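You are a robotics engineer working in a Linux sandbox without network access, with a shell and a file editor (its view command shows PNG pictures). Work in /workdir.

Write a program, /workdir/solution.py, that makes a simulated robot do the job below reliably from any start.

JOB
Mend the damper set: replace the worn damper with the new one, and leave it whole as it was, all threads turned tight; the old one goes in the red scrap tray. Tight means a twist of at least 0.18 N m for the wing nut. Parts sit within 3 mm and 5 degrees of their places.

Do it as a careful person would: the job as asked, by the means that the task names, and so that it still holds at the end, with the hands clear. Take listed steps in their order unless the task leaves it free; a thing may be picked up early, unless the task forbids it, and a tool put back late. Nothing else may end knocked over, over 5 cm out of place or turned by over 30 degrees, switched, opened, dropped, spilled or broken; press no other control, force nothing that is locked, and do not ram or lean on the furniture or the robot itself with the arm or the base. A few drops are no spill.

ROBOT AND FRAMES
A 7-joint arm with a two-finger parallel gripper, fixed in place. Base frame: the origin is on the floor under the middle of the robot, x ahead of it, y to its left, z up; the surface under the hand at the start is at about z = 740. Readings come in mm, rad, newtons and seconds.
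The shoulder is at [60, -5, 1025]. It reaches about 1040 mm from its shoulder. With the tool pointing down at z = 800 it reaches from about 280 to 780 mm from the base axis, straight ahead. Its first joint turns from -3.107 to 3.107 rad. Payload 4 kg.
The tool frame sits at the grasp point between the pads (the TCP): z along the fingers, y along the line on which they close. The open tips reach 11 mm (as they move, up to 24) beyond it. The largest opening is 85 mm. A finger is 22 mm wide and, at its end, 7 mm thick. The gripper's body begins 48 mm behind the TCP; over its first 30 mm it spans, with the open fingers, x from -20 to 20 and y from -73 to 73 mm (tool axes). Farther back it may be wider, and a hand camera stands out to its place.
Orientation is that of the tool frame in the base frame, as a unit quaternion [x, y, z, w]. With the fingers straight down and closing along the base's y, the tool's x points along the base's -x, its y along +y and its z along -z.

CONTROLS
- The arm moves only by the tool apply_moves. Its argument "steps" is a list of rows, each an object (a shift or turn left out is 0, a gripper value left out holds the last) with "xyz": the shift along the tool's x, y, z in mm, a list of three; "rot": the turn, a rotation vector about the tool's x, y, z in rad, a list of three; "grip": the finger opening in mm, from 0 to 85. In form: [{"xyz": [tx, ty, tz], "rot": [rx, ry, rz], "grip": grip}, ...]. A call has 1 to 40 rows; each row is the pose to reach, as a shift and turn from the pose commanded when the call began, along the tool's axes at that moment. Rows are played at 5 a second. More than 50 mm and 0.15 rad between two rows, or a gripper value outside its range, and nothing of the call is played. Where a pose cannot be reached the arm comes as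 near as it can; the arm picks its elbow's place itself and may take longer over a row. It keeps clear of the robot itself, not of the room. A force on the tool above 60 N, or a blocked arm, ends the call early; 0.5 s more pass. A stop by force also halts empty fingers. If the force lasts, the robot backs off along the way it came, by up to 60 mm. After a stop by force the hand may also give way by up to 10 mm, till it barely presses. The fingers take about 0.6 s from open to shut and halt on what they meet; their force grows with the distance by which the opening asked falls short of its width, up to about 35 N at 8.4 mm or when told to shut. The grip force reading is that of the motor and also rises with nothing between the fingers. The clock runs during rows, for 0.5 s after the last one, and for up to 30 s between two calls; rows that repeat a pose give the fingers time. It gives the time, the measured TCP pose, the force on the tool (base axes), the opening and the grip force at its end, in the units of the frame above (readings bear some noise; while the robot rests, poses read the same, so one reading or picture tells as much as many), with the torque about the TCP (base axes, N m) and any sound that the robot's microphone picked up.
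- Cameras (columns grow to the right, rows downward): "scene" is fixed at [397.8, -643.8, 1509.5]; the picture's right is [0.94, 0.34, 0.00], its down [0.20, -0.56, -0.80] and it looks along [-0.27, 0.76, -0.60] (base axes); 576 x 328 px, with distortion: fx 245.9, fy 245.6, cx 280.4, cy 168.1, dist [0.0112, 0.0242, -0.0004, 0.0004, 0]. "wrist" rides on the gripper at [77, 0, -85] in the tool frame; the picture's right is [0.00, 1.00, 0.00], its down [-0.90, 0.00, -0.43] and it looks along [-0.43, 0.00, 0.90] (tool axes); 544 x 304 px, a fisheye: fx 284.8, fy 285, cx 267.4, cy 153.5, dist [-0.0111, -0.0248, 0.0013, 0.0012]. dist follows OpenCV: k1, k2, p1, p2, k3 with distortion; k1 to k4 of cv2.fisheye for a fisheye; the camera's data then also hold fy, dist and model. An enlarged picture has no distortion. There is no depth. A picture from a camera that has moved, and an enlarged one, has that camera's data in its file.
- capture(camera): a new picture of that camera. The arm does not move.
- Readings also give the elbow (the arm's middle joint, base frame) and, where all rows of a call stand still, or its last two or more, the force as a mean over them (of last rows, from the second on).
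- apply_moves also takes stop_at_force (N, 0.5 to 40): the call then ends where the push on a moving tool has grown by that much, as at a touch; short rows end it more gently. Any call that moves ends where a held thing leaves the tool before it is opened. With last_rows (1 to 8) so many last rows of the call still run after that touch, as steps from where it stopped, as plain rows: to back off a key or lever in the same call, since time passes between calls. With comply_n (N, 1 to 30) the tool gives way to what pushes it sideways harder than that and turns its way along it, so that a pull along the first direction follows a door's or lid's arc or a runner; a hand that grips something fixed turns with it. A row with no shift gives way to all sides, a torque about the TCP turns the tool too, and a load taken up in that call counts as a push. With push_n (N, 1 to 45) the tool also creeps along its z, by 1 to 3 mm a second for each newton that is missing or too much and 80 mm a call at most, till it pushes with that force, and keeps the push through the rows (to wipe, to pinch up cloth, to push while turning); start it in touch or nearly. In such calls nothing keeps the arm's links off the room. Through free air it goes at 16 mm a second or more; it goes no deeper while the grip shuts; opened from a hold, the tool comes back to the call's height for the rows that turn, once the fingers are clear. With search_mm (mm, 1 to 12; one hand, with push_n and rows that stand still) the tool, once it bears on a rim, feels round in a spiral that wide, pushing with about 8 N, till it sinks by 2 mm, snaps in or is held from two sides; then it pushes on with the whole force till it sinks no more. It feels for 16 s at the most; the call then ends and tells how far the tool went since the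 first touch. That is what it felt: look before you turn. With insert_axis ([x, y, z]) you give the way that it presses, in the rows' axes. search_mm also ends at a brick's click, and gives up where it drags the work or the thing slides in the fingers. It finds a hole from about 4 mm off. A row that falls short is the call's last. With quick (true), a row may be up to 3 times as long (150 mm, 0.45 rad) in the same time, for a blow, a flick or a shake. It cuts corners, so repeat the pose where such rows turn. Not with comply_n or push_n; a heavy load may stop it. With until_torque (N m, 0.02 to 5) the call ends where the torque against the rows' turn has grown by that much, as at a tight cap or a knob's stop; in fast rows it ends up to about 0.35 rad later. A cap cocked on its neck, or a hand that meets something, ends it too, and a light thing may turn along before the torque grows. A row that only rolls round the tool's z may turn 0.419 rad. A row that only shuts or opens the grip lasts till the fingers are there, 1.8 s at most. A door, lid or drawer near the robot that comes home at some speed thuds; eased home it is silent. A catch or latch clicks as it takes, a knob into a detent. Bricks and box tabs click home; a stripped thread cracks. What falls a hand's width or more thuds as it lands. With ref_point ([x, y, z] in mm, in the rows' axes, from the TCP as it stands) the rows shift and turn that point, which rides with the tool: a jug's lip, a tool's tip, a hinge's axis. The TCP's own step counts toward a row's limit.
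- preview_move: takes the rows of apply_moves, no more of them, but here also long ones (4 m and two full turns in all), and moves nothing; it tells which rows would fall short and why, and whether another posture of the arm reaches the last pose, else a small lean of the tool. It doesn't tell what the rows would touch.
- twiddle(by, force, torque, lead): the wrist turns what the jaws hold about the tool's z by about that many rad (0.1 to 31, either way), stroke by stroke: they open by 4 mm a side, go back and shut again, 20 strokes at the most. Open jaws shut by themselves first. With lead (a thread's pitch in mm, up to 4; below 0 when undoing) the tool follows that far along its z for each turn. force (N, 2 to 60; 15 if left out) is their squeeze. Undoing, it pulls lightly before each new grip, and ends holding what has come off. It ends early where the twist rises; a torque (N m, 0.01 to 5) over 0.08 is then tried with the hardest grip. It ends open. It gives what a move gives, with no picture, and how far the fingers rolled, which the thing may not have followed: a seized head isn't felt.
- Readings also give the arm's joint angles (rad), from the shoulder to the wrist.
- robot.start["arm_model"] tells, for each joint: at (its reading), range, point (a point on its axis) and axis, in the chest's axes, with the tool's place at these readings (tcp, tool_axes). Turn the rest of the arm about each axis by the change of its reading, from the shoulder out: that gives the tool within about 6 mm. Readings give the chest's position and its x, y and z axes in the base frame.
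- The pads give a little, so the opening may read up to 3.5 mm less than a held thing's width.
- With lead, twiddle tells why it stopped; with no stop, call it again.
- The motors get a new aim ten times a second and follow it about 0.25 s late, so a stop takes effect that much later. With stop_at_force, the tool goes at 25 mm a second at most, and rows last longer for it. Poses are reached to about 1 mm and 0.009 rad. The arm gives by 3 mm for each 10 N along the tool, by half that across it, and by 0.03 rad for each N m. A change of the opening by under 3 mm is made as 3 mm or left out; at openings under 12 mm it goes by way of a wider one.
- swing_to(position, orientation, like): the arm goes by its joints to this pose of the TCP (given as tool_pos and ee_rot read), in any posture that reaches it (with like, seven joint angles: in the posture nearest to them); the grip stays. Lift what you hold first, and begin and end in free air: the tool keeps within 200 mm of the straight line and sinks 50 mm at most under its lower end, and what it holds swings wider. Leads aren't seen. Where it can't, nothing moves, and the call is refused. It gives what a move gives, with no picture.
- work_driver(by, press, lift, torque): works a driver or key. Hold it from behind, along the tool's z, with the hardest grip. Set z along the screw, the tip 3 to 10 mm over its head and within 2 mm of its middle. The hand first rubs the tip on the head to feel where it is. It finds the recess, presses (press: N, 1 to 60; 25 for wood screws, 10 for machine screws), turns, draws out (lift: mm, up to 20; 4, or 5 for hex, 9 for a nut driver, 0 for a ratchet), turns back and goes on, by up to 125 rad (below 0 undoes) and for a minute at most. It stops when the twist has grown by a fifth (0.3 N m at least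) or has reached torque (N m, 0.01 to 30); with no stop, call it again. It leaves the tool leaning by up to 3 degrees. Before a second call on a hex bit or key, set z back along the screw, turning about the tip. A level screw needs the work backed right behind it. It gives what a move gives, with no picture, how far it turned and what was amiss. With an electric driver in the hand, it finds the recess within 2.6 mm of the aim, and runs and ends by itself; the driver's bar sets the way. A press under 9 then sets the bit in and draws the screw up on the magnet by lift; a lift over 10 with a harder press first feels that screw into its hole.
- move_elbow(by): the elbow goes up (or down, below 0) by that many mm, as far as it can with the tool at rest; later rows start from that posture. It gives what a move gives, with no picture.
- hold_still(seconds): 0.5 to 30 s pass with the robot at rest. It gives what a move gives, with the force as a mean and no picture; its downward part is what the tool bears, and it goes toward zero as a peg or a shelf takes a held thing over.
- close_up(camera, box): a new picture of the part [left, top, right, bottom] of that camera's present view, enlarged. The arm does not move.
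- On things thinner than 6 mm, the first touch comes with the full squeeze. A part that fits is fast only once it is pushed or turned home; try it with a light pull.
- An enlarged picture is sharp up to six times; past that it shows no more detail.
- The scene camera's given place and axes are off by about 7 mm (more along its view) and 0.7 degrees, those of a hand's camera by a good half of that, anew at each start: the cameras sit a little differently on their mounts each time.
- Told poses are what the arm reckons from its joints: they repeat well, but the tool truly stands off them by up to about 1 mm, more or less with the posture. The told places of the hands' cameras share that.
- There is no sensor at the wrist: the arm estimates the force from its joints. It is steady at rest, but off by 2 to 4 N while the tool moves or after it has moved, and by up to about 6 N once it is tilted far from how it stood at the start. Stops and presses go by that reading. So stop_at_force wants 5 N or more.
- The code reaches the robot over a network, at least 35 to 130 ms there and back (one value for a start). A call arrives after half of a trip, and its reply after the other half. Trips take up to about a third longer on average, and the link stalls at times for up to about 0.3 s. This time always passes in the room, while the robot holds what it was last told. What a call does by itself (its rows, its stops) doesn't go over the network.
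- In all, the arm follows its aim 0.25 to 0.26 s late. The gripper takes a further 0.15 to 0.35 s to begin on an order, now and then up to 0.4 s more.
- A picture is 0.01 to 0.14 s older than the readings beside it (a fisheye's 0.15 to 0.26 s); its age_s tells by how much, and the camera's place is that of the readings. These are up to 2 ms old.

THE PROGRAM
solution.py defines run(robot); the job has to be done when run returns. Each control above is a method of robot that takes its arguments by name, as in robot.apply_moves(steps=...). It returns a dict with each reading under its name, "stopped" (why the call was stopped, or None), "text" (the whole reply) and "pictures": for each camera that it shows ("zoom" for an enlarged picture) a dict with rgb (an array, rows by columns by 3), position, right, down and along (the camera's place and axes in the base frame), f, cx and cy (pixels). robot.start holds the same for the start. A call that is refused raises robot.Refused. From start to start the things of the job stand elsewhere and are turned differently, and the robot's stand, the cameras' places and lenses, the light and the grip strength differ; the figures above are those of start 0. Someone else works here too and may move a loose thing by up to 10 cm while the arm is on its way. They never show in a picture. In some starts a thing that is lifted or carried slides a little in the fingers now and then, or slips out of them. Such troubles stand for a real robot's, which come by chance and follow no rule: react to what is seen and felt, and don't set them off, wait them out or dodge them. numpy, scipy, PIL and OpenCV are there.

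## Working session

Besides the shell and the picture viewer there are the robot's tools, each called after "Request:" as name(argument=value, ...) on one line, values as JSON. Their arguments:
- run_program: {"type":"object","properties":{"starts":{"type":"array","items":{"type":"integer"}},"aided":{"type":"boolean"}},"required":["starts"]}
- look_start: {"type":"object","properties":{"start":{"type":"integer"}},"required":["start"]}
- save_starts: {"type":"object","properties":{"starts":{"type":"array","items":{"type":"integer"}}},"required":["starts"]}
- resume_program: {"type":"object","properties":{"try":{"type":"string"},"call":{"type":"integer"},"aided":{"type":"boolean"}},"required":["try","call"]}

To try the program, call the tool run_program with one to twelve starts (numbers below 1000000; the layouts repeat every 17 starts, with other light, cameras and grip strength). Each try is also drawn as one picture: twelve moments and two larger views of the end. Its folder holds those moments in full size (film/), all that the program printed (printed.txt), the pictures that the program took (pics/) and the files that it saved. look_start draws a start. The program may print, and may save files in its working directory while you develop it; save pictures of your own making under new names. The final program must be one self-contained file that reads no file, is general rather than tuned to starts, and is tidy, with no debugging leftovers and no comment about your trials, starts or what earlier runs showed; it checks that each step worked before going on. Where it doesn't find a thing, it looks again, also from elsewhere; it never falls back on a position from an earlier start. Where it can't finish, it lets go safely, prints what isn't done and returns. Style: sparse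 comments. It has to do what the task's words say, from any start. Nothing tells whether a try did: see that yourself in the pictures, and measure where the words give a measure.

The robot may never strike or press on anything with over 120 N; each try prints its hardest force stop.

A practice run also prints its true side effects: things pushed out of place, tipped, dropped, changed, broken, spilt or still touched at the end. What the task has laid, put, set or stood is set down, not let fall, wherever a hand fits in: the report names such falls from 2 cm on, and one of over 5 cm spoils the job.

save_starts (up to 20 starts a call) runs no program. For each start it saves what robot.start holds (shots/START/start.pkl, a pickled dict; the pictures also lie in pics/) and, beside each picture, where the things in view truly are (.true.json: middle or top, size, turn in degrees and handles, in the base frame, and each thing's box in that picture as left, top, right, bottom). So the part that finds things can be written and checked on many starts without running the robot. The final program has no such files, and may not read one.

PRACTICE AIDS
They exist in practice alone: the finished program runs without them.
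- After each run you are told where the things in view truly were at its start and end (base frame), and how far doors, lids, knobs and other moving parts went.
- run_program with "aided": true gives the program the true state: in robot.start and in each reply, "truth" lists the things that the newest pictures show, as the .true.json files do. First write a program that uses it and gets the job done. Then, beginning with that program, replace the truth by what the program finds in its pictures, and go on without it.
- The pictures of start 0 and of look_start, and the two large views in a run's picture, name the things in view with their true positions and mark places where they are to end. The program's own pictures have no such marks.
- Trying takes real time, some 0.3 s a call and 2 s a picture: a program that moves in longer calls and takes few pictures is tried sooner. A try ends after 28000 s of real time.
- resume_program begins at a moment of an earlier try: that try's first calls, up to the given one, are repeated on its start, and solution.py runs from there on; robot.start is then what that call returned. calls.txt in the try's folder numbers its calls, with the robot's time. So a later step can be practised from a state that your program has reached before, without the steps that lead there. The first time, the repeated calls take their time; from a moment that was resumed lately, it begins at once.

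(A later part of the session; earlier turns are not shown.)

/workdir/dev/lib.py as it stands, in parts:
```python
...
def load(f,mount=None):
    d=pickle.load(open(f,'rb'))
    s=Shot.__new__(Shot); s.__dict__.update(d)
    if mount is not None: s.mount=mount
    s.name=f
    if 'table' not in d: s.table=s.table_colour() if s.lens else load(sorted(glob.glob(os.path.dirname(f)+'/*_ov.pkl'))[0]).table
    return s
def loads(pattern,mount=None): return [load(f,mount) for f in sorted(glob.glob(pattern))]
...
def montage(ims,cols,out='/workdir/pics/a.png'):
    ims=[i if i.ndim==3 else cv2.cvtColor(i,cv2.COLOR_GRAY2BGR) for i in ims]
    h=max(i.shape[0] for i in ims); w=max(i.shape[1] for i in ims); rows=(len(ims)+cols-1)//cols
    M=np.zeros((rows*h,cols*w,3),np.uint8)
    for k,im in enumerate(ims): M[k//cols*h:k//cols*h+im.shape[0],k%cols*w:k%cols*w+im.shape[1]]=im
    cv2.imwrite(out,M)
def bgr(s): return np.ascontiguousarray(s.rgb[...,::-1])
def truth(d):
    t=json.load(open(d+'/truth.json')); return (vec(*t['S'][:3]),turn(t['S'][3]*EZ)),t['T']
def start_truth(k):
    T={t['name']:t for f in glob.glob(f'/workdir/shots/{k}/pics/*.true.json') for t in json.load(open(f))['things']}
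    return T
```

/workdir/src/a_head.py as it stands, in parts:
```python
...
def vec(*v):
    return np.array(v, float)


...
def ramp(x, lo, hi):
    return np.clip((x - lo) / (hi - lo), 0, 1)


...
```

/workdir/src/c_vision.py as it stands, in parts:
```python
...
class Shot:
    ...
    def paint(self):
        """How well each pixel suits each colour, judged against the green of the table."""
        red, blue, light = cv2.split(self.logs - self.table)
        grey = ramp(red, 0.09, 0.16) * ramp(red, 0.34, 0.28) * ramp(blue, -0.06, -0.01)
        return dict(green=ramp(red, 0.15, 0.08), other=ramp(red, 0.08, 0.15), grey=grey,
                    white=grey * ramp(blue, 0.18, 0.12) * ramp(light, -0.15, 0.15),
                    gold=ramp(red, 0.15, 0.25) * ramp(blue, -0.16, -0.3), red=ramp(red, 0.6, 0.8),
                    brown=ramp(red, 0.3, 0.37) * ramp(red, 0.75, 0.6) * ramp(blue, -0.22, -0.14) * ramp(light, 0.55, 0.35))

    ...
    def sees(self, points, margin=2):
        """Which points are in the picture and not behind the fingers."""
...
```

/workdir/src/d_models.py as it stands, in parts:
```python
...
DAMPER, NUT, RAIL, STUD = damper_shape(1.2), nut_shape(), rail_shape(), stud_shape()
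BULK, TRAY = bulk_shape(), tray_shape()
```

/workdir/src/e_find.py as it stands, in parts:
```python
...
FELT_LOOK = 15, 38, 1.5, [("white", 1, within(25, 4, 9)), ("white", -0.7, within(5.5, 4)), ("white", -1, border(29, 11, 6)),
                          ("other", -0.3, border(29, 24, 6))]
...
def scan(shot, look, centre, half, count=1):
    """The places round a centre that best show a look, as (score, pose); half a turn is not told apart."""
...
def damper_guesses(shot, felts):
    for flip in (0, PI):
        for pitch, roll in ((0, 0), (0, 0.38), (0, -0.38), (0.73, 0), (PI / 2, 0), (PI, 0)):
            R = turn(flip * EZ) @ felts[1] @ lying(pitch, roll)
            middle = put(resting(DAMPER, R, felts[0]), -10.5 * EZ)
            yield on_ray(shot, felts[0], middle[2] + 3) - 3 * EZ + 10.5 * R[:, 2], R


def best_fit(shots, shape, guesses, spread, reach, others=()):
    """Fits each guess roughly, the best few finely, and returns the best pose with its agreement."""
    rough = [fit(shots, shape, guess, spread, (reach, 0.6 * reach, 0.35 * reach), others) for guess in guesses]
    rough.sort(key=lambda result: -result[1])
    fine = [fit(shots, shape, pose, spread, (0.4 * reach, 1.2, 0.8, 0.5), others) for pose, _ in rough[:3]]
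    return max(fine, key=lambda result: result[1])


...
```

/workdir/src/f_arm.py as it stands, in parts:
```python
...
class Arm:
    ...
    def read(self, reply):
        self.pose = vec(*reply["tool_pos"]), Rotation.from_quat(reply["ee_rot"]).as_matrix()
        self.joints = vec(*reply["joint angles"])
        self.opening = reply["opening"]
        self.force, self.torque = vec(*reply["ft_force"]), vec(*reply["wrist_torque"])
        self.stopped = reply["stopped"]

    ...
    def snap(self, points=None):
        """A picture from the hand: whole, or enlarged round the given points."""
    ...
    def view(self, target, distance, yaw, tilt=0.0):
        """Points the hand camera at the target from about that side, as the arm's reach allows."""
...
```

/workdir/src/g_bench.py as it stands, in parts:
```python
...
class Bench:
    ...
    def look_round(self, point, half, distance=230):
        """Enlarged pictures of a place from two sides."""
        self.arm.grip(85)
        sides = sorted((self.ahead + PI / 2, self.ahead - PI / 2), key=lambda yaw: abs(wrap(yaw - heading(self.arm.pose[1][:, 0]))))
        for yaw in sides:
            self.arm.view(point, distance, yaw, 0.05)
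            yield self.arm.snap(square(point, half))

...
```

```bash
cd /workdir && cat src/g_bench.py src/h_damper.py
```

```text
# ---------------------------------------------------------------- the bench

class Part:
    def __init__(self, name, shape, width):
        self.name, self.shape, self.width = name, shape, width
        self.pose = None   # where it was last seen or left off the set
        self.grip = None   # its pose in the tool's frame while it is held


class Bench:
    """Knows where the set and the loose parts are, and picks things up and lays them down."""

    def __init__(self, robot):
        self.arm = Arm(robot)
        self.slots, self.rail_on = tuple(range(len(SLOTS))), True
        self.nuts = [Part("wing nut", NUT, 14.0) for _ in range(2)]
        self.rail = Part("rail", RAIL, 18.0)
        self.new, self.worn = Part("new damper", DAMPER, 54.0), Part("worn damper", DAMPER, 54.0)
        self.holding, self.reserved = None, np.zeros((0, 3))

    @property
    def model(self):
        return set_shape(self.slots, self.rail_on)

    def set_frame(self, frame):
        """The bench's frame is the set's, with x turned away from the robot."""
        self.frame = frame
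        away = (frame[0] - self.arm.model.shoulder) @ frame[1][:, 0] > 0
        self.ahead = heading(frame[1][:, 0]) + (0 if away else PI)
        self.bench = level(*frame[0][:2], self.ahead)
        self.arm.hills = [(frame, (125, 155), 148)]

    def hints(self, shot):
        _, tray = scan(shot, TRAY_LOOK, np.zeros(2), 900)[0]
        places = [(score + 0.2 * (150 < norm(pose[0] - tray[0]) < 420), pose)
                  for score, pose in scan(shot, SET_LOOK, np.zeros(2), 800, 3) if norm(pose[0][:2]) > 400]
        return [pose for score, pose in sorted(places, key=lambda place: -place[0]) if score > 0.55]

    def first_shots(self):
        arm, pictures = self.arm, self.arm.robot.start["pictures"]
        wrist = arm.snap()
        arm.table, spot = wrist.table, arm.pose[0]
        yield Shot(pictures["scene"])
        yield wrist
        for twist in (0, 1.2, -1.2, 2.2, -2.2):
            arm.go((vec(*spot[:2], TABLE + 380), pointing(heading(spot) + twist, 0.8 if twist else 0.5)))
            yield arm.snap()

    def find_set(self):
        for shot in self.first_shots():
            for hint in self.hints(shot):
                if self.spot_set(hint):
                    return
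        raise Trouble("the damper set is nowhere to be seen")

    def spot_set(self, hint):
        self.set_frame(hint)
        self.arm.view(put(self.bench, -30 * EX), 440, self.ahead, 0.45)
        whole = self.arm.snap()
        self.arm.table = whole.table = whole.table_colour()
        guess = level(*(place := scan(whole, SET_LOOK, hint[0], 200)[0][1])[0][:2], heading(place[1][:, 0]))
        shots = [self.arm.snap(square(guess[0] + 40 * EZ, 160))]
        spread = vec(15, 15, 4, 0.01, 0.01, 0.1)
        guess, _ = fit(shots, set_shape((), self.rail_on, False), guess, spread, (16, 12, 8, 5, 3))
        frame, score = max((fit(shots, self.model, (guess[0], turn(flip * EZ) @ guess[1]), spread / 3, (3, 2, 1.5, 1))
                            for flip in (0, PI)), key=lambda result: result[1])
        if score > 0.35:
            self.set_frame(level(*frame[0][:2], heading(frame[1][:, 0])))
        return score > 0.35

    def calibrate(self):
        """Measures the set and the hand camera's mount together, from all sides."""
        shots = []
        for side, tilt, distance in ((0, 0.1, 270), (-PI / 2, 0.7, 240), (-PI / 2, -0.15, 260), (PI / 2, -0.1, 240), (PI / 2, 0.6, 240)):
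            self.arm.view(put(self.frame, 70 * EZ), distance, self.ahead + side, tilt)
            shots.append(self.arm.snap(put(self.frame, lattice([-105, 105], [-130, 130], [70]))))
        frame, score = fit(shots, self.model, self.frame, (8, 8, 0.6, 0.002, 0.002, 0.03), (9, 7, 5, 3, 2, 1.5, 1, 0.7), calibrate=True)
        if score < 0.4:
            raise Trouble("the set cannot be measured")
        self.set_frame(frame)
        return shots

    def refit_set(self, shots, others=()):
        """The set's pose as the arm sees it from its present posture."""
        frame, score = fit(shots, self.model, self.frame, (1.5, 1.5, 0.5, 0.002, 0.002, 0.008), (2.5, 1.5, 1, 0.7, 0.5), others)
        if score < 0.3:
            raise Trouble("the set is not where it was")
        return frame

    def survey(self):
        self.overview = []
        for y in (-250, 0, 250):
            self.arm.view(put(self.bench, vec(-190, y, 0)), 440, self.ahead, 0.45)
            self.overview.append(self.arm.snap())

    def taken(self, but=None):
        parts = [part for part in (*self.nuts, self.rail, self.new) if part.pose and part is not but]
        return np.vstack([self.reserved] + [put(part.pose, part.shape.points[::8]) for part in parts])

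    def free_spot(self, part, near, clearance, length=0):
        """A bare place in front of the set, at an easy reach. Returns it with a picture of it."""
        xs, ys = np.arange(-430, -40, 10), np.arange(-500, 510, 10)
        local = lattice(xs, ys, [0])
        cells = put(self.bench, local)
        radius = norm((cells - self.arm.model.shoulder)[:, :2])
        awkward = norm(cells - near) / 4 + np.clip(410 - radius, 0, None) + np.clip(radius - 590, 0, None) + 1e3 * (abs(local[:, 1]) > 320)
        for _ in range(4):
            free = bare(self.overview, cells) & (norm(cells[:, None, :2] - self.taken(part)[:, :2]).min(1, initial=99) > 10)
            room = 10 * cv2.distanceTransform(np.pad(np.uint8(free).reshape(len(xs), -1), 1), cv2.DIST_L2, 5)[1:-1, 1:-1]
            room = cv2.erode(room, np.ones((1, length // 10 + 1))).ravel()
            spot = cells[np.argmin(awkward + 5 * np.clip(clearance - room, 0, None))]
            self.arm.view(spot, 330, self.ahead, 0.4)
            shot = self.arm.snap()
            patch = spot + lattice(np.arange(-40, 41, 8), np.arange(-40 - length / 2, 41 + length / 2, 8), [0]) @ self.bench[1].T
            if part.pose:
                patch = patch[norm(patch - part.pose[0]) > 75]
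            if bare([shot], patch).sum() >= 0.97 * len(patch):
                return spot, shot
            self.survey()
        raise Trouble(f"there is no free place for the {part.name}")

    def crowding(self, pose, opening, shots, known=()):
        """0 where the hand has room, more where tall things may be in its way, infinite where it does not fit."""
        local = hand_points(round(opening))
        points, margin = put(pose, local), 0.8 + 0.045 * (tip_reach(opening) - local[:, 2])
        height = points[:, 2] - TABLE
        wrist = put(inverse(self.bench), self.arm.model.wrist(pose))
        if self.arm.model.ease(pose) < 0.03 or (height < margin - 1).any() or abs(wrist[1]) > 470 or wrist[0] > 160:
            return np.inf
        unknown = height < 110
        for shape, frame in ((BULK, self.frame), *known):
            inner = put(inverse(frame), points)
            if (shape.gap(inner) < margin).any():
                return np.inf
            unknown &= shape.gap(inner * [1, 1, 0] + EZ) > 8
        unknown[unknown] = ~bare(shots, points[unknown])
        return np.inf if (height[unknown] < 58).any() else unknown.sum() / 30

    def take(self, part, pose, grasp, opening, width=None):
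        """Comes down on the part with the fingers open and shuts them on it."""
        arm, width = self.arm, width or part.width
        arm.grip(opening)
        arm.go(raised(grasp, min(25, arm.lifted(grasp, np.inf)[0][2] - grasp[0][2])))
        if arm.lower(grasp, 4.0) > 2:
            raise Trouble(f"the fingers do not get round the {part.name}")
        arm.settle(grasp, 0.5, 1)
        self.close_on(part, pose, width)

    def close_on(self, part, pose, width):
        arm = self.arm
        arm.grip(0)
        arm.rest()
        if not max(width - 3.6, 0.8) < arm.opening < width + 2.5:
            arm.grip(min(width + 14, 85))
            raise Trouble(f"the fingers miss the {part.name}")
        self.holding, arm.held = part, arm.opening
        self.set_grip(part, chain(inverse(arm.pose), pose))

    def set_grip(self, part, grip):
        part.grip, self.arm.load = grip, put(grip, part.shape.corners)

    def look_in_hand(self, part, shot=None):
        """Measures how the part lies in the fingers, where it can slide only along the pads."""
        arm = self.arm
        shots = [(shot or arm.snap(put(arm.pose, arm.load))).from_tool()]
        grip, score = fit(shots, part.shape, part.grip, (0.6, 0.6, 0.4, 0.015, 0.015, 0.015), (2, 1.2, 0.8, 0.5, 0.5))
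        if score < 0.55:
            slides = [nudge(part.grip, vec(x, 0, z, 0, angle, 0))
                      for x, z, angle in lattice([-5, 0, 5], [0, 5], [-0.36, -0.18, 0, 0.18, 0.36])]
            grip, score = max((grip, score), best_fit(shots, part.shape, slides, (4, 0.8, 4, 0.03, 0.15, 0.03), 4),
                              key=lambda result: result[1])
        if score < 0.35:
            raise Trouble(f"the {part.name} cannot be made out in the fingers")
        self.set_grip(part, grip)

    def lay(self, part, pose, opening, floor=105.0):
        """Sets the held part down at a pose, by touch, and lets go."""
        arm = self.arm
        goal = chain(pose, inverse(part.grip))
        arm.go(raised(goal, 10), floor)
        if arm.lower(raised(goal, -6), 1.5) > 12:
            raise Trouble(f"something is in the way of the {part.name}")
        arm.rest()
        arm.aim = raised(arm.pose, 0.3)
        self.let_go(part, opening)
        arm.rise(30)

    def let_go(self, part, opening):
        part.pose, part.grip, self.holding = chain(self.arm.pose, part.grip), None, None
        self.arm.grip(opening)

    def look_round(self, point, half, distance=230):
        """Enlarged pictures of a place from two sides."""
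        self.arm.grip(85)
        sides = sorted((self.ahead + PI / 2, self.ahead - PI / 2), key=lambda yaw: abs(wrap(yaw - heading(self.arm.pose[1][:, 0]))))
        for yaw in sides:
            self.arm.view(point, distance, yaw, 0.05)
            yield self.arm.snap(square(point, half))

    def search(self, part, look, least, places):
        """Yields likely places of a part on the table, round each of the given places in turn."""
        for place, half in places:
            self.arm.grip(85)
            self.arm.view(place, 130 + half, self.ahead, 0.42)
            shot = self.arm.snap(square(place, half) if half < 140 else None)
            yield from (pose for score, pose in scan(shot, look, place, 1.3 * half, 3) if score > least)


# ---------------------------------------------------------------- handling dampers

HEAD_DOWN, WIRE_UP = 0.71, PI
TURNS = (WIRE_UP, 2.8, 2.5, HEAD_DOWN)


def end_grasp(pose, angle, flip, depth):
    """The tool pose that takes a damper by its ends; at angle 0 from over its head, below 0 from the wire's side."""
    z, y = vec(0, -np.sin(angle), -np.cos(angle)), flip * EX
    return chain(pose, (z * (depth - tip_reach(54)), np.array([np.cross(y, z), y, z]).T))


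def off_table(grasp, opening, gap):
    tips = hand_points(round(opening))
    return raised(grasp, max(0, TABLE + gap - put(grasp, tips[tips[:, 2] > 0])[:, 2].min()))


def end_grasps(pose, angles):
    for angle, flip, depth in lattice(angles, [1, -1], [9, 5]):
        grasp = end_grasp(pose, angle, flip, depth)
        if grasp[1][2, 2] < -0.42:
            grasp = off_table(off_table(grasp, 54, 1.4), 66, 1.4)
            x, _, z = put(inverse(grasp), pose[0])
            if abs(x) < 9.5 and z < tip_reach(54) - 1.5:
                yield grasp


def wire_grasps(pose):
    along = unit(np.cross(EZ, np.cross(pose[1][:, 2], EZ)))
    for back, tilt, flip in lattice([12, 20], [-0.3, 0, 0.3], [0, PI]):
        R = pointing(heading(along) + flip, tilt)
        yield off_table((put(pose, WIRE_TIP + back * EZ) - R[:, 2] * (tip_reach(2) - 6), R), 2, 0.0)


def damper_pitch(pose):
    return np.arctan2(-pose[1][2, 2], pose[1][2, 1]) % (2 * PI)


def laying(grip, pitch, yaw, place, opening):
    """The tool pose that lays a held damper down, or None where the hand would be on the table first."""
    pose = resting(DAMPER, lying(pitch, 0, yaw), place)
    tool = chain(raised(pose, place[2] - TABLE), inverse(grip))
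    local = hand_points(round(opening))
    lack = (place[2] + 0.045 * (tip_reach(opening) - local[:, 2]) - put(tool, local)[:, 2]).max()
    return raised(tool, max(lack, 0)) if lack < 3 else None


class DamperWork(Bench):
    def measure_damper(self, part, felts):
        shots = list(self.look_round(felts[0], 62))
        self.arm.view(felts[0], 260, self.ahead, 0.45)
        whole = self.arm.snap()
        score, felts, shot = max(((*scan(shot, FELT_LOOK, felts[0], 25)[0], shot) for shot in shots), key=lambda found: found[0])
        pose, score = best_fit(shots, DAMPER, damper_guesses(shot, felts), (4, 4, 3, 0.15, 0.15, 0.15), 5,
                               [(BULK, self.frame)])
        return (pose, shots + [whole]) if score > 0.42 else None

    def find_damper(self, part):
        places = [(put(self.bench, vec(x, y, 0)), 200) for x, y in ((-20, -210), (-230, -200), (-230, 50), (-20, 230), (-230, 280))]
        if part.pose:
            places = [(part.pose[0], 130), (part.pose[0], 250)] + places
        for felts in self.search(part, FELT_LOOK, 0.52, places):
            found = self.measure_damper(part, felts)
            if found:
                part.pose = found[0]
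                return found
        raise Trouble(f"the {part.name} is nowhere to be seen")

    def upright_grasp(self, pose, shots):
        """A grasp from which the damper can go into the set, if it lies right for one."""
        for grasp in end_grasps(pose, np.arange(-0.5, -0.75, -0.05)):
            if grasp[1][2, 0] > 0 and self.crowding(grasp, 66, shots) < np.inf:
                return grasp
        return None

    def turning_grasp(self, pose, shots):
        """The grasp that brings the damper nearest to lying with its wire on top."""
        options = []
        grasps = [(grasp, 54.0) for grasp in end_grasps(pose, np.arange(-PI, PI, 0.07))] + [(grasp, 2.5) for grasp in wire_grasps(pose)]
        for grasp, width in grasps:
            grip = chain(inverse(grasp), pose)
            for rank, pitch in enumerate(TURNS):
                tool = laying(grip, pitch, 0, TABLE * EZ, width)
                if tool:
                    cost = 2 * (pitch == HEAD_DOWN) + 0.2 * rank + 3 * (width < 10) + 2 + grasp[1][2, 2] + tool[1][2, 2]
                    cost += 0.05 * grip[0][2] * (width > 10) + self.crowding(grasp, width + 12, shots)
                    options.append((cost - 0.3 * min(self.arm.model.ease(grasp), 0.4), grasp, width))
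                    break
        cost, grasp, width = min(options, key=lambda option: option[0], default=(np.inf, None, None))
        if cost == np.inf:
            raise Trouble("there is no room to take the damper")
        return grasp, width

    def turned_over(self, part, spot, shots, width):
        """Where to lay the held damper so that it is easy to take again."""
        for pitch in TURNS:
            options = []
            for yaw in np.arange(16) * PI / 8:
                tool = laying(part.grip, pitch, yaw, spot, width)
                if tool:
                    after = resting(DAMPER, lying(HEAD_DOWN if pitch == HEAD_DOWN else WIRE_UP, 0, yaw), spot)
                    again = [grasp for grasp in end_grasps(after, [PI if pitch == HEAD_DOWN else -0.55])
                             if pitch == HEAD_DOWN or grasp[1][2, 0] > 0]
                    cost = sum(min(self.crowding(raised(pose, 2), opening, shots) - min(self.arm.model.ease(pose), 0.5) for pose in poses)
                               for poses, opening in (([tool], width + 12), (again, 66)))
                    options.append((cost, chain(tool, part.grip)))
            cost, pose = min(options, key=lambda option: option[0], default=(np.inf, None))
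            if cost < np.inf:
                return pose
        raise Trouble("the damper cannot be laid down as it is held")

    def ready_damper(self):
        """Turns the new damper over, a regrasp at a time, till it can be taken from over its head."""
        part, spot = self.new, None
        for _ in range(7):
            if spot is None and (part.pose is None or self.turn_anew):
                spot, _ = self.free_spot(part, put(self.bench, vec(-230, -150, 0)), 125)
            pose, shots = self.find_damper(part)
            grasp = self.upright_grasp(pose, shots + self.overview)
            if grasp:
                return pose, grasp
            if spot is None:
                self.turn_anew = True
                continue
            grasp, width = self.turning_grasp(pose, shots)
            self.take(part, pose, grasp, width + 12, width)
            self.arm.rise(35)
            self.look_in_hand(part)
            self.lay(part, self.turned_over(part, spot, self.overview, width), width + 14, 30 if norm(pose[0] - spot) < 60 else 105)
        raise Trouble("the new damper does not come to lie right")
```

```bash
cd /workdir && cat dev/dbg.py dev/lib.py dev/e3.py build.sh
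```

```text
import pickle, json, time, os, sys, traceback
np.set_printoptions(suppress=True,precision=2,linewidth=200)
_n=[0]; _log=open('log.txt','w'); _t=[0]; _cnt=[0]
def log(*a):
    print(f'[{_cnt[0]} {_t[0]:.0f}s]',*a,file=_log); _log.flush()
def caller(k=2):
    f=sys._getframe(k); names=[]
    while f and len(names)<3:
        if not f.f_code.co_name.startswith(('<','_')): names.append(f.f_code.co_name)
        f=f.f_back
    return '<'.join(names)
def keep(shot,name):
    _n[0]+=1
    d=dict(shot.__dict__); [d.pop(k,None) for k in('tone','logs','paint','green')]; d['mount']=shot.mount.copy(); shot.no=_n[0]
    pickle.dump(d,open(f'{_n[0]:03d}_{name}.pkl','wb'))
    return shot
def state(arm,tag):
    log(tag,'p',arm.pose[0],'err',arm.pose[0]-arm.aim[0],np.degrees(rotvec(arm.pose[1]@arm.aim[1].T)),'F',arm.force,'T',arm.torque,'g',arm.opening,'q',arm.joints,(arm.stopped or '')[:150])
def ps(P): return f'{P[0]} rv{np.degrees(rotvec(P[1])).round(1)}'
_fits=[]
def _wrap(obj,name,after):
    get=(lambda: obj[name]) if isinstance(obj,dict) else (lambda: getattr(obj,name))
    try: f=get()
    except (KeyError,AttributeError): return
    def _w(*a,**k):
        r=f(*a,**k); after(r,*a,**k); return r
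    obj.__setitem__(name,_w) if isinstance(obj,dict) else setattr(obj,name,_w)
def _shape_name(s): return next((k for k in('DAMPER','NUT','RAIL','STUD') if globals()[k] is s),'SET')
def _fit(r,shots,shape,pose,*a,**k):
    c=caller(2)
    if c.startswith('best_fit'): return
    _fitlog(r,shots,shape,c,pose)
def _fitlog(r,shots,shape,c,pose=None):
    log('  fit',c,_shape_name(shape),[getattr(s,'no',0) for s in shots],round(float(r[1]),2),ps(r[0]),*(('d',r[0][0]-pose[0],np.degrees(rotvec(r[0][1]@pose[1].T))) if pose else ()))
    _fits.append((_cnt[0],c,_shape_name(shape),[(getattr(s,'no',0),s.tool) for s in shots],r)); pickle.dump(_fits,open('fits.pickle','wb'))
_wrap(globals(),'fit',_fit)
_wrap(globals(),'best_fit',lambda r,shots,shape,*a,**k:_fitlog(r,shots,shape,'best:'+caller(2)))
_wrap(globals(),'scan',lambda r,shot,*a,**k:log('  scan',caller(2),getattr(shot,'no',0),[(round(float(s),2),p[0][:2].round()) for s,p in r]))
_wrap(Arm,'snap',lambda r,*a,**k:keep(r,caller(2).split('<')[0]))
_wrap(Arm,'lower',lambda r,arm,*a,**k:state(arm,f'lower {caller(2)} left {r:.1f}'))
_wrap(Arm,'swing',lambda r,arm,*a,**k:state(arm,f'SWING {caller(2)}'))
_wrap(Arm,'spin',lambda r,arm,*a,**k:state(arm,f'spin {a[0]:.2f} {r:.2f}'))
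_wrap(Arm,'grip',lambda r,arm,*a,**k:a[0]==0 and state(arm,'shut'))
_wrap(Arm,'go',lambda r,arm,*a,**k:(abs(arm.joints[2])>.7 or norm(arm.pose[0]-arm.aim[0])>1.5) and state(arm,'go '+caller(2)))
_wrap(Bench,'free_spot',lambda r,b,part,*a,**k:log('spot',part.name,r[0],put(inverse(b.bench),r[0])))
_wrap(Bench,'let_go',lambda r,b,part,*a,**k:log('let go',part.name,ps(part.pose)))
_read=Arm.read
def _r(self,reply):
    _read(self,reply); _t[0]=reply['t']; self.reply=reply
    if reply.get('sound') or 'ound' in reply.get('text','') and 'round' not in reply.get('text',''): log('SOUND',reply.get('sound'),reply['text'][-300:])
    if reply['stopped'] and 'push on the tool' not in reply['stopped']: log('STOP',caller(2),reply['stopped'][:200])
Arm.read=_r
_ti=Trouble.__init__
def _tinit(self,*a): _ti(self,*a); log('TROUBLE',caller(2),*a)
Trouble.__init__=_tinit
class Counted:
    def __init__(s,r): s.__dict__['r']=r
    def __getattr__(s,k):
        v=getattr(s.r,k)
        if k in('start','Refused'): return v
        def f(**kw):
            r=v(**kw); _cnt[0]+=1; return r
        return f
def save(job,tag):
    r=job.arm.robot; job.arm.robot=None
    d={k:v for k,v in job.__dict__.items()}
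    import copy as _c
    def enc(o):
        if isinstance(o,Shot): return ('Shot',{k:v for k,v in o.__dict__.items() if k not in('tone','logs','paint','green')})
        if isinstance(o,Part): return ('Part',{k:(v if k!='shape' else _shape_name(v)) for k,v in o.__dict__.items()})
        if isinstance(o,Arm): return ('Arm',{k:v for k,v in o.__dict__.items() if k not in('model','robot','reply')})
        if isinstance(o,list): return [enc(x) for x in o]
        return o
    pickle.dump({k:enc(v) for k,v in d.items()},open(f'state_{tag}_{_cnt[0]}.pickle','wb')); job.arm.robot=r; log('SAVED',tag)
def restore(job,f):
    def dec(o):
        if isinstance(o,list): return [dec(x) for x in o]
        if isinstance(o,tuple) and o and isinstance(o[0],str):
            if o[0]=='Arm':
                for k,v in o[1].items():
                    if k in('mount','table','hills','lens','aim'): setattr(job.arm,k,v)
                return job.arm
            x={'Shot':Shot,'Part':Part}[o[0]]; x=x.__new__(x); x.__dict__.update(o[1])
            if o[0]=='Part': x.shape=globals()[x.shape]
            return x
        return o
    for k,v in pickle.load(open(f,'rb')).items(): setattr(job,k,dec(v))
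    _cnt[0]=int(f.split('_')[-1].split('.')[0])
import pickle,sys,glob,json,time,os
for f in sorted(glob.glob('/workdir/src/*.py')): exec(compile(open(f).read(),f,'exec'))
np.set_printoptions(suppress=True,precision=2,linewidth=160)
def load(f,mount=None):
    d=pickle.load(open(f,'rb'))
    s=Shot.__new__(Shot); s.__dict__.update(d)
    if mount is not None: s.mount=mount
    s.name=f
    if 'table' not in d: s.table=s.table_colour() if s.lens else load(sorted(glob.glob(os.path.dirname(f)+'/*_ov.pkl'))[0]).table
    return s
def loads(pattern,mount=None): return [load(f,mount) for f in sorted(glob.glob(pattern))]
def overlay(shot,items,z=1):
    im=cv2.resize(shot.rgb[...,::-1],None,fx=z,fy=z,interpolation=cv2.INTER_CUBIC)
    for shape,pose in items:
        w,l=visible_edges(shot,shape,pose,[i for i in items if i[0] is not shape])
        for u in shot.project(put(pose,l)): cv2.circle(im,tuple((((u+.5)*z-.5)*16).round().astype(int)),12,(255,255,0),-1,cv2.LINE_AA,4)
    return im
def montage(ims,cols,out='/workdir/pics/a.png'):
    ims=[i if i.ndim==3 else cv2.cvtColor(i,cv2.COLOR_GRAY2BGR) for i in ims]
    h=max(i.shape[0] for i in ims); w=max(i.shape[1] for i in ims); rows=(len(ims)+cols-1)//cols
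    M=np.zeros((rows*h,cols*w,3),np.uint8)
    for k,im in enumerate(ims): M[k//cols*h:k//cols*h+im.shape[0],k%cols*w:k%cols*w+im.shape[1]]=im
    cv2.imwrite(out,M)
def bgr(s): return np.ascontiguousarray(s.rgb[...,::-1])
def truth(d):
    t=json.load(open(d+'/truth.json')); return (vec(*t['S'][:3]),turn(t['S'][3]*EZ)),t['T']
def start_truth(k):
    T={t['name']:t for f in glob.glob(f'/workdir/shots/{k}/pics/*.true.json') for t in json.load(open(f))['things']}
    return T
def run(robot):
    j=DamperWork(Counted(robot)); j.turn_anew=False
    j.find_set(); j.calibrate(); log('mount',j.arm.mount*[1,1,1,1e3,1e3,1e3,1e3]); j.survey(); save(j,'surveyed')
    pose,grasp=j.ready_damper(); save(j,'ready')
    j.take(j.new,pose,grasp,66); j.arm.rise(40); j.look_in_hand(j.new)
#!/bin/sh
cat src/*.py "$@" > solution.py
```

```bash
cd /workdir && cat > /tmp/v.py <<'E'
exec(open('/workdir/dev/lib.py').read())
S=loads('runs/014_start9/01[0-8]_*.pkl')
print([ (s.name[-20:],s.table) for s in S])
montage([bgr(s) for s in S],3)
print(json.dumps(start_truth(9))[:2500])
E
python3 /tmp/v.py
```

```text
[('tart9/010_survey.pkl', array([-0.23, -0.15,  4.68], dtype=float32)), ('tart9/011_survey.pkl', array([-0.23, -0.15,  4.68], dtype=float32)), ('t9/012_free_spot.pkl', array([-0.23, -0.15,  4.68], dtype=float32)), ('tart9/013_search.pkl', array([-0.23, -0.15,  4.68], dtype=float32)), ('tart9/014_search.pkl', array([-0.23, -0.15,  4.68], dtype=float32)), ('9/015_look_round.pkl', array([-0.23, -0.15,  4.68], dtype=float32)), ('9/016_look_round.pkl', array([-0.23, -0.15,  4.68], dtype=float32)), ('7_measure_damper.pkl', array([-0.23, -0.15,  4.68], dtype=float32)), ('tart9/018_search.pkl', array([-0.23, -0.15,  4.68], dtype=float32))]
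{"damper": {"name": "damper", "centre": [580.0, 36.0, 802.0], "size": [22.0, 54.0, 69.0], "yaw": -90.0, "tilt": 0, "foot_top_z": [767.0, 836.0], "box": [368, 162, 377, 175]}, "new damper": {"name": "new damper", "centre": [642.0, -96.0, 751.0], "size": [22.0, 54.0, 69.0], "yaw": -109.0, "tilt": 91, "foot_top_z": [739.0, 762.0], "box": [380, 153, 395, 165]}, "damper rail": {"name": "damper rail", "centre": [580.0, 110.0, 848.0], "size": [242.0, 18.0, 16.0], "yaw": -90.0, "tilt": 0, "foot_top_z": [840.0, 856.0], "box": [328, 161, 389, 176]}, "wing nut": {"name": "wing nut", "centre": [580.0, 2.0, 865.0], "size": [32.0, 14.0, 18.0], "yaw": -90.0, "tilt": 0, "foot_top_z": [856.0, 874.0], "box": [382, 158, 390, 163]}, "worn damper": {"name": "worn damper", "centre": [580.0, 94.0, 802.0], "size": [22.0, 54.0, 69.0], "yaw": -90.0, "tilt": 0, "foot_top_z": [767.0, 836.0], "box": [355, 165, 363, 179]}, "red scrap tray": {"name": "red scrap tray", "top": [461.0, 351.0, 744.0], "size": [120.0, 140.0], "yaw": 95.0}, "damper stand": {"name": "damper stand", "centre": [502.0, -118.0, 766.0], "size": [54.0, 70.0, 52.0], "yaw": -80.0, "tilt": 0, "foot_top_z": [740.0, 792.0], "box": [398, 173, 426, 197]}, "scrap tray": {"name": "scrap tray", "centre": [461.0, 351.0, 752.0], "size": [130.0, 150.0, 25.0], "yaw": -85.0, "tilt": 0, "foot_top_z": [740.0, 765.0], "box": [284, 196, 328, 242]}, "key slip": {"name": "key slip", "centre": [590.0, -199.0, 757.0], "size": [243.0, 13.0, 34.0], "yaw": 0.0, "tilt": 0, "foot_top_z": [740.0, 774.0], "box": [399, 142, 437, 191]}}
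```

View /workdir/pics/a.png

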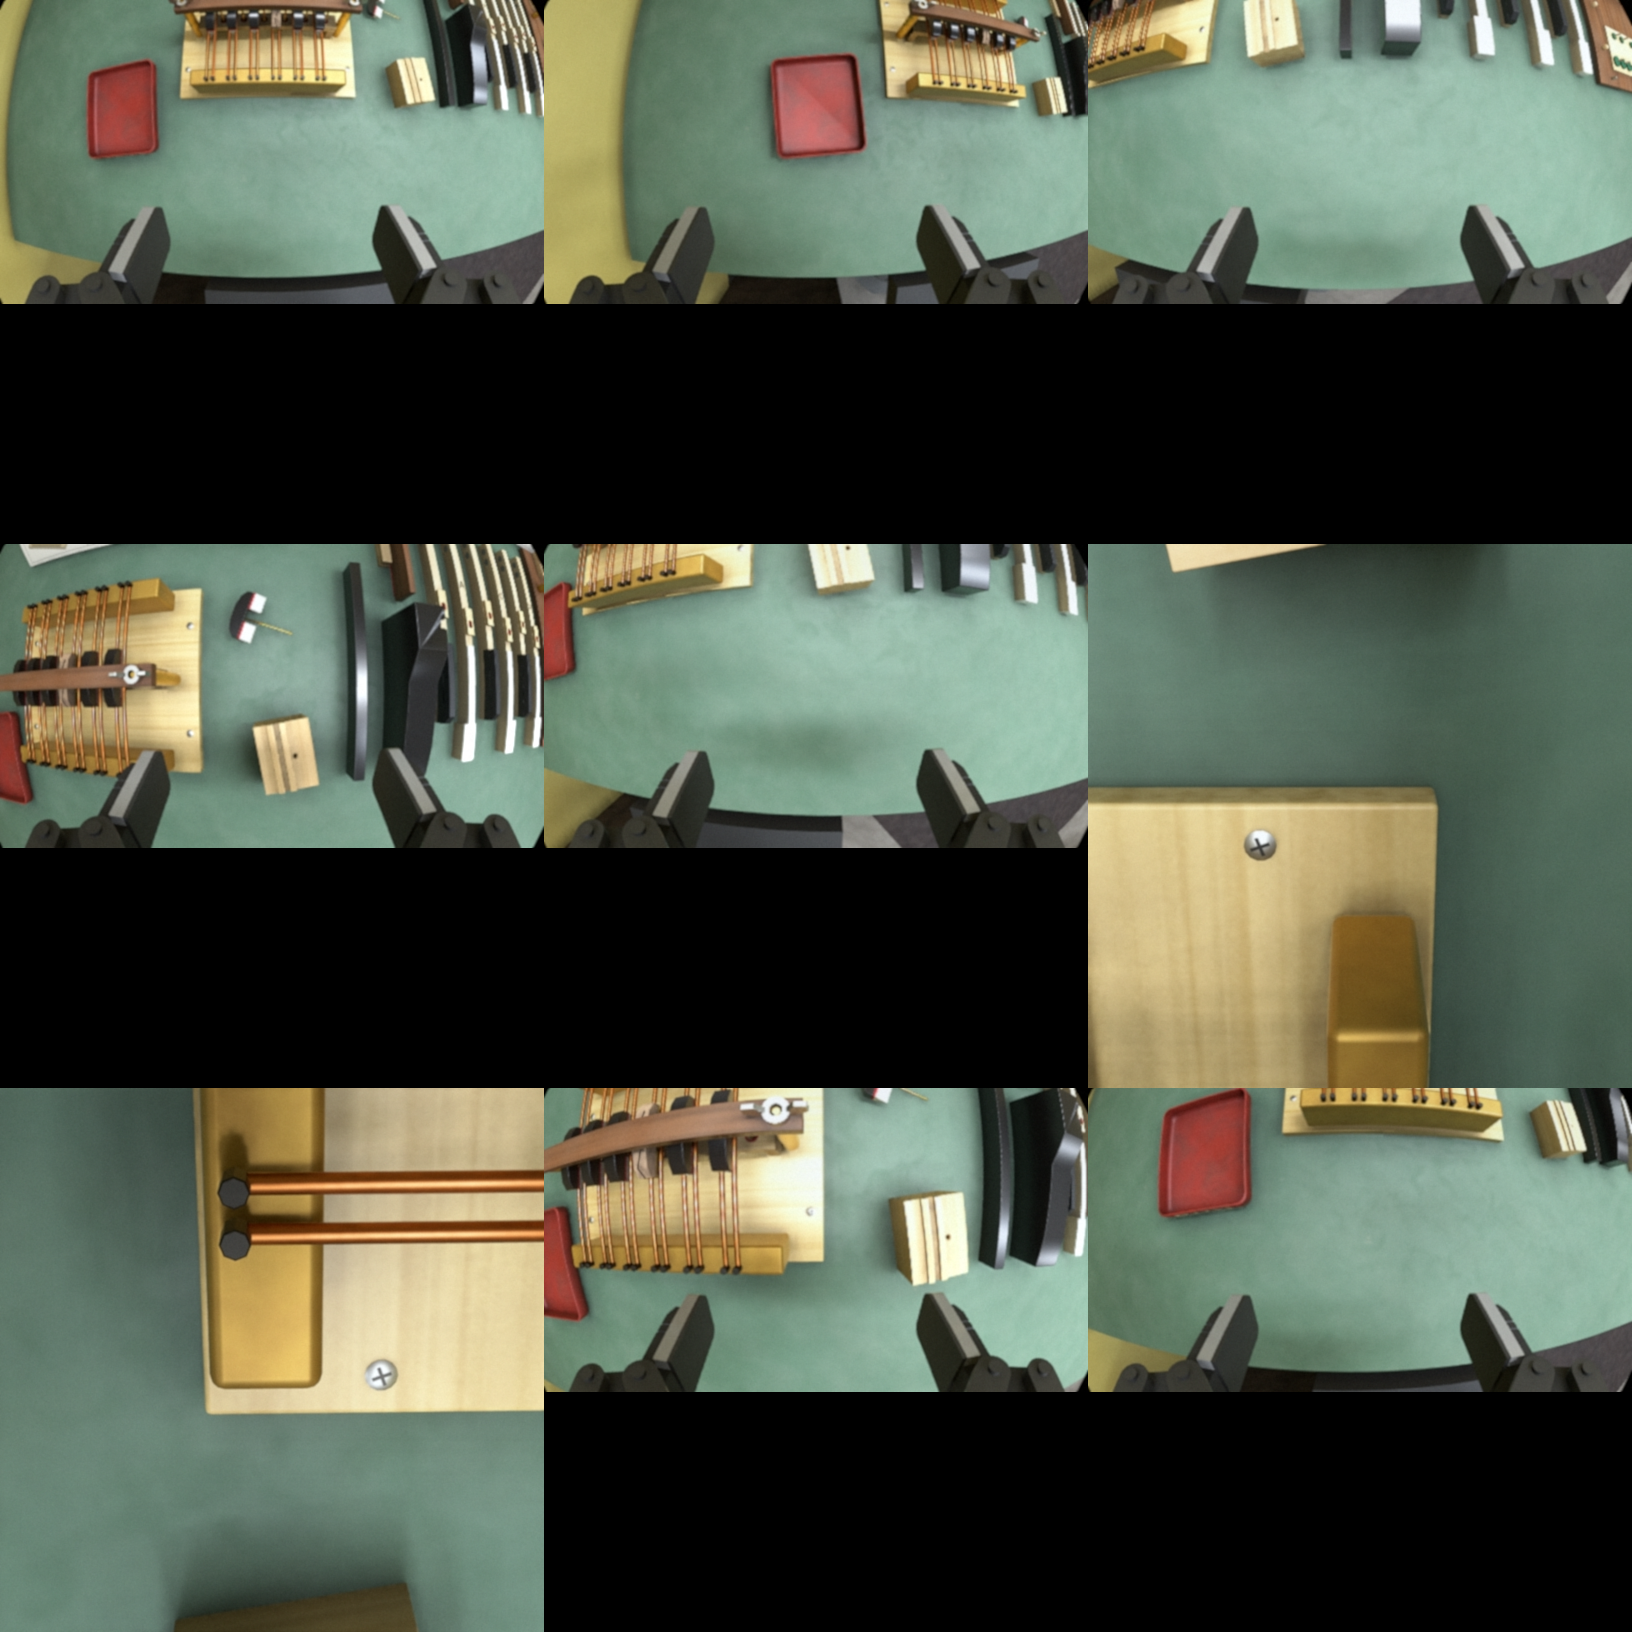

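```bash
cd /workdir && cat > /tmp/v.py <<'E'
exec(open('/workdir/dev/lib.py').read())
s=load('runs/014_start9/013_search.pkl')
print(s.rgb[55:63,254:262].reshape(-1,3)[::5]); print((s.logs-s.table)[59,258])
D=pickle.load(open('dev/dampers.pkl','rb')); print(type(D), list(D)[:3] if isinstance(D,dict) else D[:1])
print(sorted(os.listdir('runs/011_start4')))
E
python3 /tmp/v.py; ls runs; cat start0/pics/000_wrist.json | head -50
```

```text
[[249 226 228]
 [251 255 255]
 [252 255 255]
 [248 253 254]
 [251 255 255]
 [252 253 255]
 [249 255 255]
 [249 255 255]
 [251 253 255]
 [249 255 255]
 [250 253 253]
 [245 252 254]
 [252 255 255]]
[0.2  0.15 0.88]
<class 'dict'> [4, 5, 7]
['001_ov.pkl', '002_ovz.pkl', '003_ov.pkl', '004_ov.pkl', '005_dw.pkl', '006_dz.pkl', '007_dw.pkl', '008_dz.pkl', '009_cal.pkl', '010_cal.pkl', '011_cal.pkl', '012_cal.pkl', '013_cal.pkl', '014_cal.pkl', 'calls.txt', 'film', 'film.png', 'mount.npy', 'pics', 'printed.txt', 'solution.py', 'truth.json']
002_start1
003_start0
004_start0
006_start0
007_start0
008_start0
009_start0
010_start0
011_start10
011_start12
011_start13
011_start15
011_start16
011_start4
011_start5
011_start7
012_start9
013_start9
014_start9
{"position": [389.4, 190.5, 1153.8], "right": [-0.0013, 1.0, -0.0004], "down": [0.9026, 0.0014, 0.4306], "along": [0.4306, 0.0002, -0.9026], "f": 284.8, "cx": 267.4, "cy": 153.5, "fy": 285.0, "dist": [-0.0111, -0.0248, 0.0013, 0.0012], "model": "fisheye", "age_s": 0.189}
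```

```bash
cd /workdir && python3 - <<'E'
import re
s=open('src/c_vision.py').read()
s=s.replace('''        grey = ramp(red, 0.09, 0.16) * ramp(red, 0.34, 0.28) * ramp(blue, -0.06, -0.01)
        return dict(green=ramp(red, 0.15, 0.08), other=ramp(red, 0.08, 0.15), grey=grey,
                    white=grey * ramp(blue, 0.18, 0.12) * ramp(light, -0.15, 0.15),
''','''        glare = ramp(np.float32(self.rgb.min(2)), 225, 245)
        grey = ramp(red, 0.09, 0.16) * ramp(red, 0.34, 0.28) * ramp(blue, -0.06, -0.01)
        return dict(green=ramp(red, 0.15, 0.08), other=ramp(red, 0.08, 0.15), grey=np.maximum(grey, glare),
                    white=np.maximum(grey * ramp(blue, 0.2, 0.14) * ramp(light, -0.15, 0.15), glare),
''')
open('src/c_vision.py','w').write(s)
E
cat > /tmp/v.py <<'E'
exec(open('/workdir/dev/lib.py').read())
for f,k in [('runs/014_start9/013_search.pkl',9),('runs/014_start9/014_search.pkl',9),('runs/014_start9/018_search.pkl',9)]:
    s=load(f); c=vec(*start_truth(k)['new damper']['centre'])
    print(f,[(round(float(a),2),(p[0]-c)[:2].round()) for a,p in scan(s,FELT_LOOK,c,260,3)])
for k in (4,5,7,10,12,13,15,16):
    m=np.load(f'runs/011_start{k}/mount.npy'); T=start_truth(k)
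    c=vec(*truth(f'runs/011_start{k}')[1]['new damper']['centre'])
    for s in loads(f'runs/011_start{k}/*_ov.pkl',m)+loads(f'runs/011_start{k}/*_dw.pkl',m):
        if s.sees(c[None])[0]: print(s.name,[(round(float(a),2),(p[0]-c)[:2].round()) for a,p in scan(s,FELT_LOOK,c,200,3)])
E
python3 /tmp/v.py
```

```text
runs/014_start9/013_search.pkl [(0.95, array([ 5., 12.])), (0.47, array([38.,  0.])), (0.44, array([-30.,  17.]))]
runs/014_start9/014_search.pkl [(0.52, array([-148.,   82.])), (0.33, array([-162.,   62.])), (0.32, array([-116.,   68.]))]
runs/014_start9/018_search.pkl [(0.38, array([-102.,   65.])), (0.35, array([-121.,   77.])), (0.32, array([-92.,  94.]))]
runs/011_start4/001_ov.pkl [(0.84, array([6., 6.])), (0.4, array([11., 36.])), (0.37, array([ 20., -26.]))]
runs/011_start4/003_ov.pkl [(0.68, array([5., 5.])), (0.48, array([-38.,  46.])), (0.47, array([-76.,  47.]))]
runs/011_start4/004_ov.pkl [(0.7, array([8., 8.])), (0.35, array([-14.,  38.])), (0.32, array([155., -90.]))]
runs/011_start4/005_dw.pkl [(0.95, array([6., 8.])), (0.48, array([-18.,  32.])), (0.43, array([ -82., -152.]))]
runs/011_start4/007_dw.pkl [(0.91, array([6., 8.])), (0.47, array([-13.,  34.])), (0.43, array([ 24., -19.]))]
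runs/011_start5/001_ov.pkl [(0.88, array([-12.,  -7.])), (0.42, array([-32.,  11.])), (0.42, array([ 10., -37.]))]
runs/011_start5/003_ov.pkl [(0.81, array([-13., -10.])), (0.43, array([-31.,   6.])), (0.42, array([-18., -42.]))]
runs/011_start5/004_ov.pkl [(0.95, array([-12.,  -4.])), (0.43, array([ -6., -38.])), (0.42, array([-32.,  14.]))]
runs/011_start5/005_dw.pkl [(0.97, array([-13.,  -4.])), (0.45, array([ -7., -38.])), (0.42, array([-28.,  28.]))]
runs/011_start5/007_dw.pkl [(0.96, array([-14.,  -6.])), (0.47, array([  4., -37.])), (0.44, array([-30.,  26.]))]
runs/011_start7/001_ov.pkl [(0.89, array([-8., -4.])), (0.45, array([  2., -37.])), (0.43, array([-10.,  30.]))]
runs/011_start7/003_ov.pkl [(0.83, array([-8., -6.])), (0.4, array([ 140., -103.])), (0.39, array([  2., -38.]))]
runs/011_start7/004_ov.pkl [(0.92, array([-10.,  -2.])), (0.44, array([ -2., -38.])), (0.38, array([-20.,  30.]))]
runs/011_start7/005_dw.pkl [(0.94, array([-12.,  -2.])), (0.46, array([ -4., -38.])), (0.4, array([-26.,  28.]))]
runs/011_start7/007_dw.pkl [(0.95, array([-12.,  -4.])), (0.47, array([ -4., -38.])), (0.38, array([-28.,  28.]))]
runs/011_start10/001_ov.pkl [(0.77, array([ -2., -13.])), (0.37, array([ 30., -22.])), (0.36, array([-32.,   0.]))]
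runs/011_start10/003_ov.pkl [(0.59, array([ -4., -13.])), (0.35, array([35., -4.])), (0.33, array([ 26., -38.]))]
runs/011_start10/004_ov.pkl [(0.81, array([ -1., -10.])), (0.5, array([150.,  -8.])), (0.47, array([ 32., -20.]))]
runs/011_start10/005_dw.pkl [(0.9, array([ -2., -10.])), (0.42, array([ 30., -25.])), (0.36, array([-37.,   0.]))]
runs/011_start10/007_dw.pkl [(0.92, array([ -4., -12.])), (0.44, array([ 29., -25.])), (0.36, array([150.,  88.]))]
runs/011_start12/001_ov.pkl [(0.87, array([-12.,  -4.])), (0.41, array([-16.,  30.])), (0.38, array([  0., -37.]))]
runs/011_start12/003_ov.pkl [(0.86, array([-10.,  -2.])), (0.46, array([  28., -109.])), (0.4, array([-22.,  30.]))]
runs/011_start12/004_ov.pkl [(0.73, array([-8., -2.])), (0.4, array([-104.,  -62.])), (0.37, array([-78., -90.]))]
runs/011_start12/005_dw.pkl [(0.96, array([-10.,  -4.])), (0.48, array([-20.,  30.])), (0.36, array([ -2., -38.]))]
runs/011_start12/007_dw.pkl [(0.97, array([-12.,  -2.])), (0.46, array([-24.,  30.])), (0.41, array([ -2., -38.]))]
runs/011_start13/001_ov.pkl [(0.83, array([11., -7.])), (0.53, array([30., 23.])), (0.45, array([ -8., -36.]))]
runs/011_start13/003_ov.pkl [(0.5, array([ 14., -10.])), (0.41, array([ -7., -37.])), (0.36, array([144., -91.]))]
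runs/011_start13/004_ov.pkl [(0.74, array([ 8., -4.])), (0.37, array([ -6., -37.])), (0.35, array([30., 24.]))]
runs/011_start13/005_dw.pkl [(0.85, array([10., -6.])), (0.41, array([ -4., -38.])), (0.38, array([32., 23.]))]
runs/011_start13/007_dw.pkl [(0.92, array([10., -7.])), (0.53, array([29., 22.])), (0.45, array([-12., -34.]))]
runs/011_start15/001_ov.pkl [(0.94, array([-1., 10.])), (0.46, array([29., 29.])), (0.44, array([-34.,  -6.]))]
runs/011_start15/003_ov.pkl [(0.58, array([-1.,  4.])), (0.42, array([41., -7.])), (0.4, array([-36.,  -2.]))]
runs/011_start15/004_ov.pkl [(0.96, array([-2., 12.])), (0.47, array([28., 30.])), (0.46, array([-34.,  -4.]))]
runs/011_start15/005_dw.pkl [(0.99, array([-6., 12.])), (0.48, array([-37.,  -4.])), (0.47, array([28., 29.]))]
runs/011_start15/007_dw.pkl [(0.98, array([-6., 10.])), (0.47, array([-38.,  -2.])), (0.47, array([24., 29.]))]
runs/011_start16/001_ov.pkl [(0.6, array([-6.,  5.])), (0.4, array([ 5., 41.])), (0.32, array([-20., -30.]))]
runs/011_start16/003_ov.pkl [(0.65, array([-4.,  6.])), (0.4, array([156., -67.])), (0.37, array([-20., -36.]))]
runs/011_start16/004_ov.pkl [(0.81, array([-8.,  6.])), (0.46, array([-22., -24.])), (0.37, array([-32.,  -2.]))]
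runs/011_start16/005_dw.pkl [(0.91, array([-8.,  5.])), (0.47, array([-20., -25.])), (0.37, array([-32.,  -6.]))]
runs/011_start16/007_dw.pkl [(0.94, array([-10.,   6.])), (0.46, array([-28., -24.])), (0.35, array([ 2., 41.]))]
```

```bash
cd /workdir && python3 - <<'E'
s=open('src/h_damper.py').read()
s=s.replace('''        shots = list(self.look_round(felts[0], 62))
        self.arm.view(felts[0], 260, self.ahead, 0.45)
        whole = self.arm.snap()
        score, felts, shot = max(((*scan(shot, FELT_LOOK, felts[0], 25)[0], shot) for shot in shots), key=lambda found: found[0])
        pose, score = best_fit(shots, DAMPER, damper_guesses(shot, felts), (4, 4, 3, 0.15, 0.15, 0.15), 5,
                               [(BULK, self.frame)])
        return (pose, shots + [whole]) if score > 0.42 else None
''','''        shots = list(self.look_round(felts[0], 62))
        score, felts, shot = max(((*scan(shot, FELT_LOOK, felts[0], 25)[0], shot) for shot in shots), key=lambda found: found[0])
        if score < 0.35:
            return None
        pose, score = best_fit(shots, DAMPER, damper_guesses(shot, felts), (4, 4, 3, 0.15, 0.15, 0.15), 5,
                               [(BULK, self.frame)])
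        self.arm.view(felts[0], 260, self.ahead, 0.45)
        return (pose, shots + [self.arm.snap()]) if score > 0.42 else None
''')
open('src/h_damper.py','w').write(s)
E
./build.sh dev/dbg.py dev/e3.py
```

```text
(no output)
```

Request:
run_program(starts=[9], aided=true)

```text
start 9: the program crashed; ended at 425 s after 286 calls; force stops 0; side effects: none; picture: runs/015_start9/film.png
truly, at the start (base frame, mm): damper middle [580.0, 181.0, 802.0], turned -90.0 degrees; damper middle [580.0, 152.0, 802.0], turned -90.0 degrees; damper middle [580.0, 123.0, 802.0], turned -90.0 degrees; new damper middle [642.0, -96.0, 751.0], turned -109.0 degrees; damper middle [580.0, 65.0, 802.0], turned -90.0 degrees; damper middle [580.0, 36.0, 802.0], turned -90.0 degrees; damper rail middle [580.0, 110.0, 848.0], turned -90.0 degrees; wing nut middle [580.0, 218.0, 865.0], turned -90.0 degrees; wing nut middle [580.0, 2.0, 865.0], turned -90.0 degrees; worn damper middle [580.0, 94.0, 802.0], turned -90.0 degrees; red scrap tray top [461.0, 351.0, 744.0], turned 95.0 degrees; damper stand middle [502.0, -118.0, 766.0], turned -80.0 degrees; scrap tray middle [461.0, 351.0, 752.0], turned -85.0 degrees; key slip middle [590.0, -199.0, 757.0], turned 0.0 degrees
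truly, at the end (base frame, mm): damper middle [580.0, 181.0, 802.0], turned -90.0 degrees; damper middle [580.0, 152.0, 802.0], turned -90.0 degrees; damper middle [580.0, 123.0, 802.0], turned -90.0 degrees; new damper middle [357.0, -192.0, 764.0], turned 68.0 degrees; damper middle [580.0, 65.0, 802.0], turned -90.0 degrees; damper middle [580.0, 36.0, 802.0], turned -90.0 degrees; damper rail middle [580.0, 110.0, 848.0], turned -90.0 degrees; wing nut middle [580.0, 218.0, 865.0], turned -90.0 degrees; wing nut middle [580.0, 2.0, 865.0], turned -90.0 degrees; worn damper middle [580.0, 94.0, 802.0], turned -90.0 degrees; red scrap tray top [461.0, 351.0, 744.0], turned 95.0 degrees; damper stand middle [502.0, -118.0, 766.0], turned -80.0 degrees; bass key block middle [562.0, -257.0, 784.0], turned -90.0 degrees; key slip middle [590.0, -199.0, 757.0], turned 0.0 degrees; natural key middle [640.0, -361.0, 755.0], turned -90.0 degrees; sharp key middle [666.0, -318.0, 759.0], turned -90.0 degrees
solution.py:74: RuntimeWarning: invalid value encountered in multiply
  return pose[0] + dz * EZ, pose[1]
Traceback (most recent call last):
  File "solution.py", line 1286, in run
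    pose,grasp=j.ready_damper(); save(j,'ready')
               ~~~~~~~~~~~~~~^^
  File "solution.py", line 1190, in ready_damper
    raise Trouble("the new damper does not come to lie right")
<run_path>.Trouble: the new damper does not come to lie right
```

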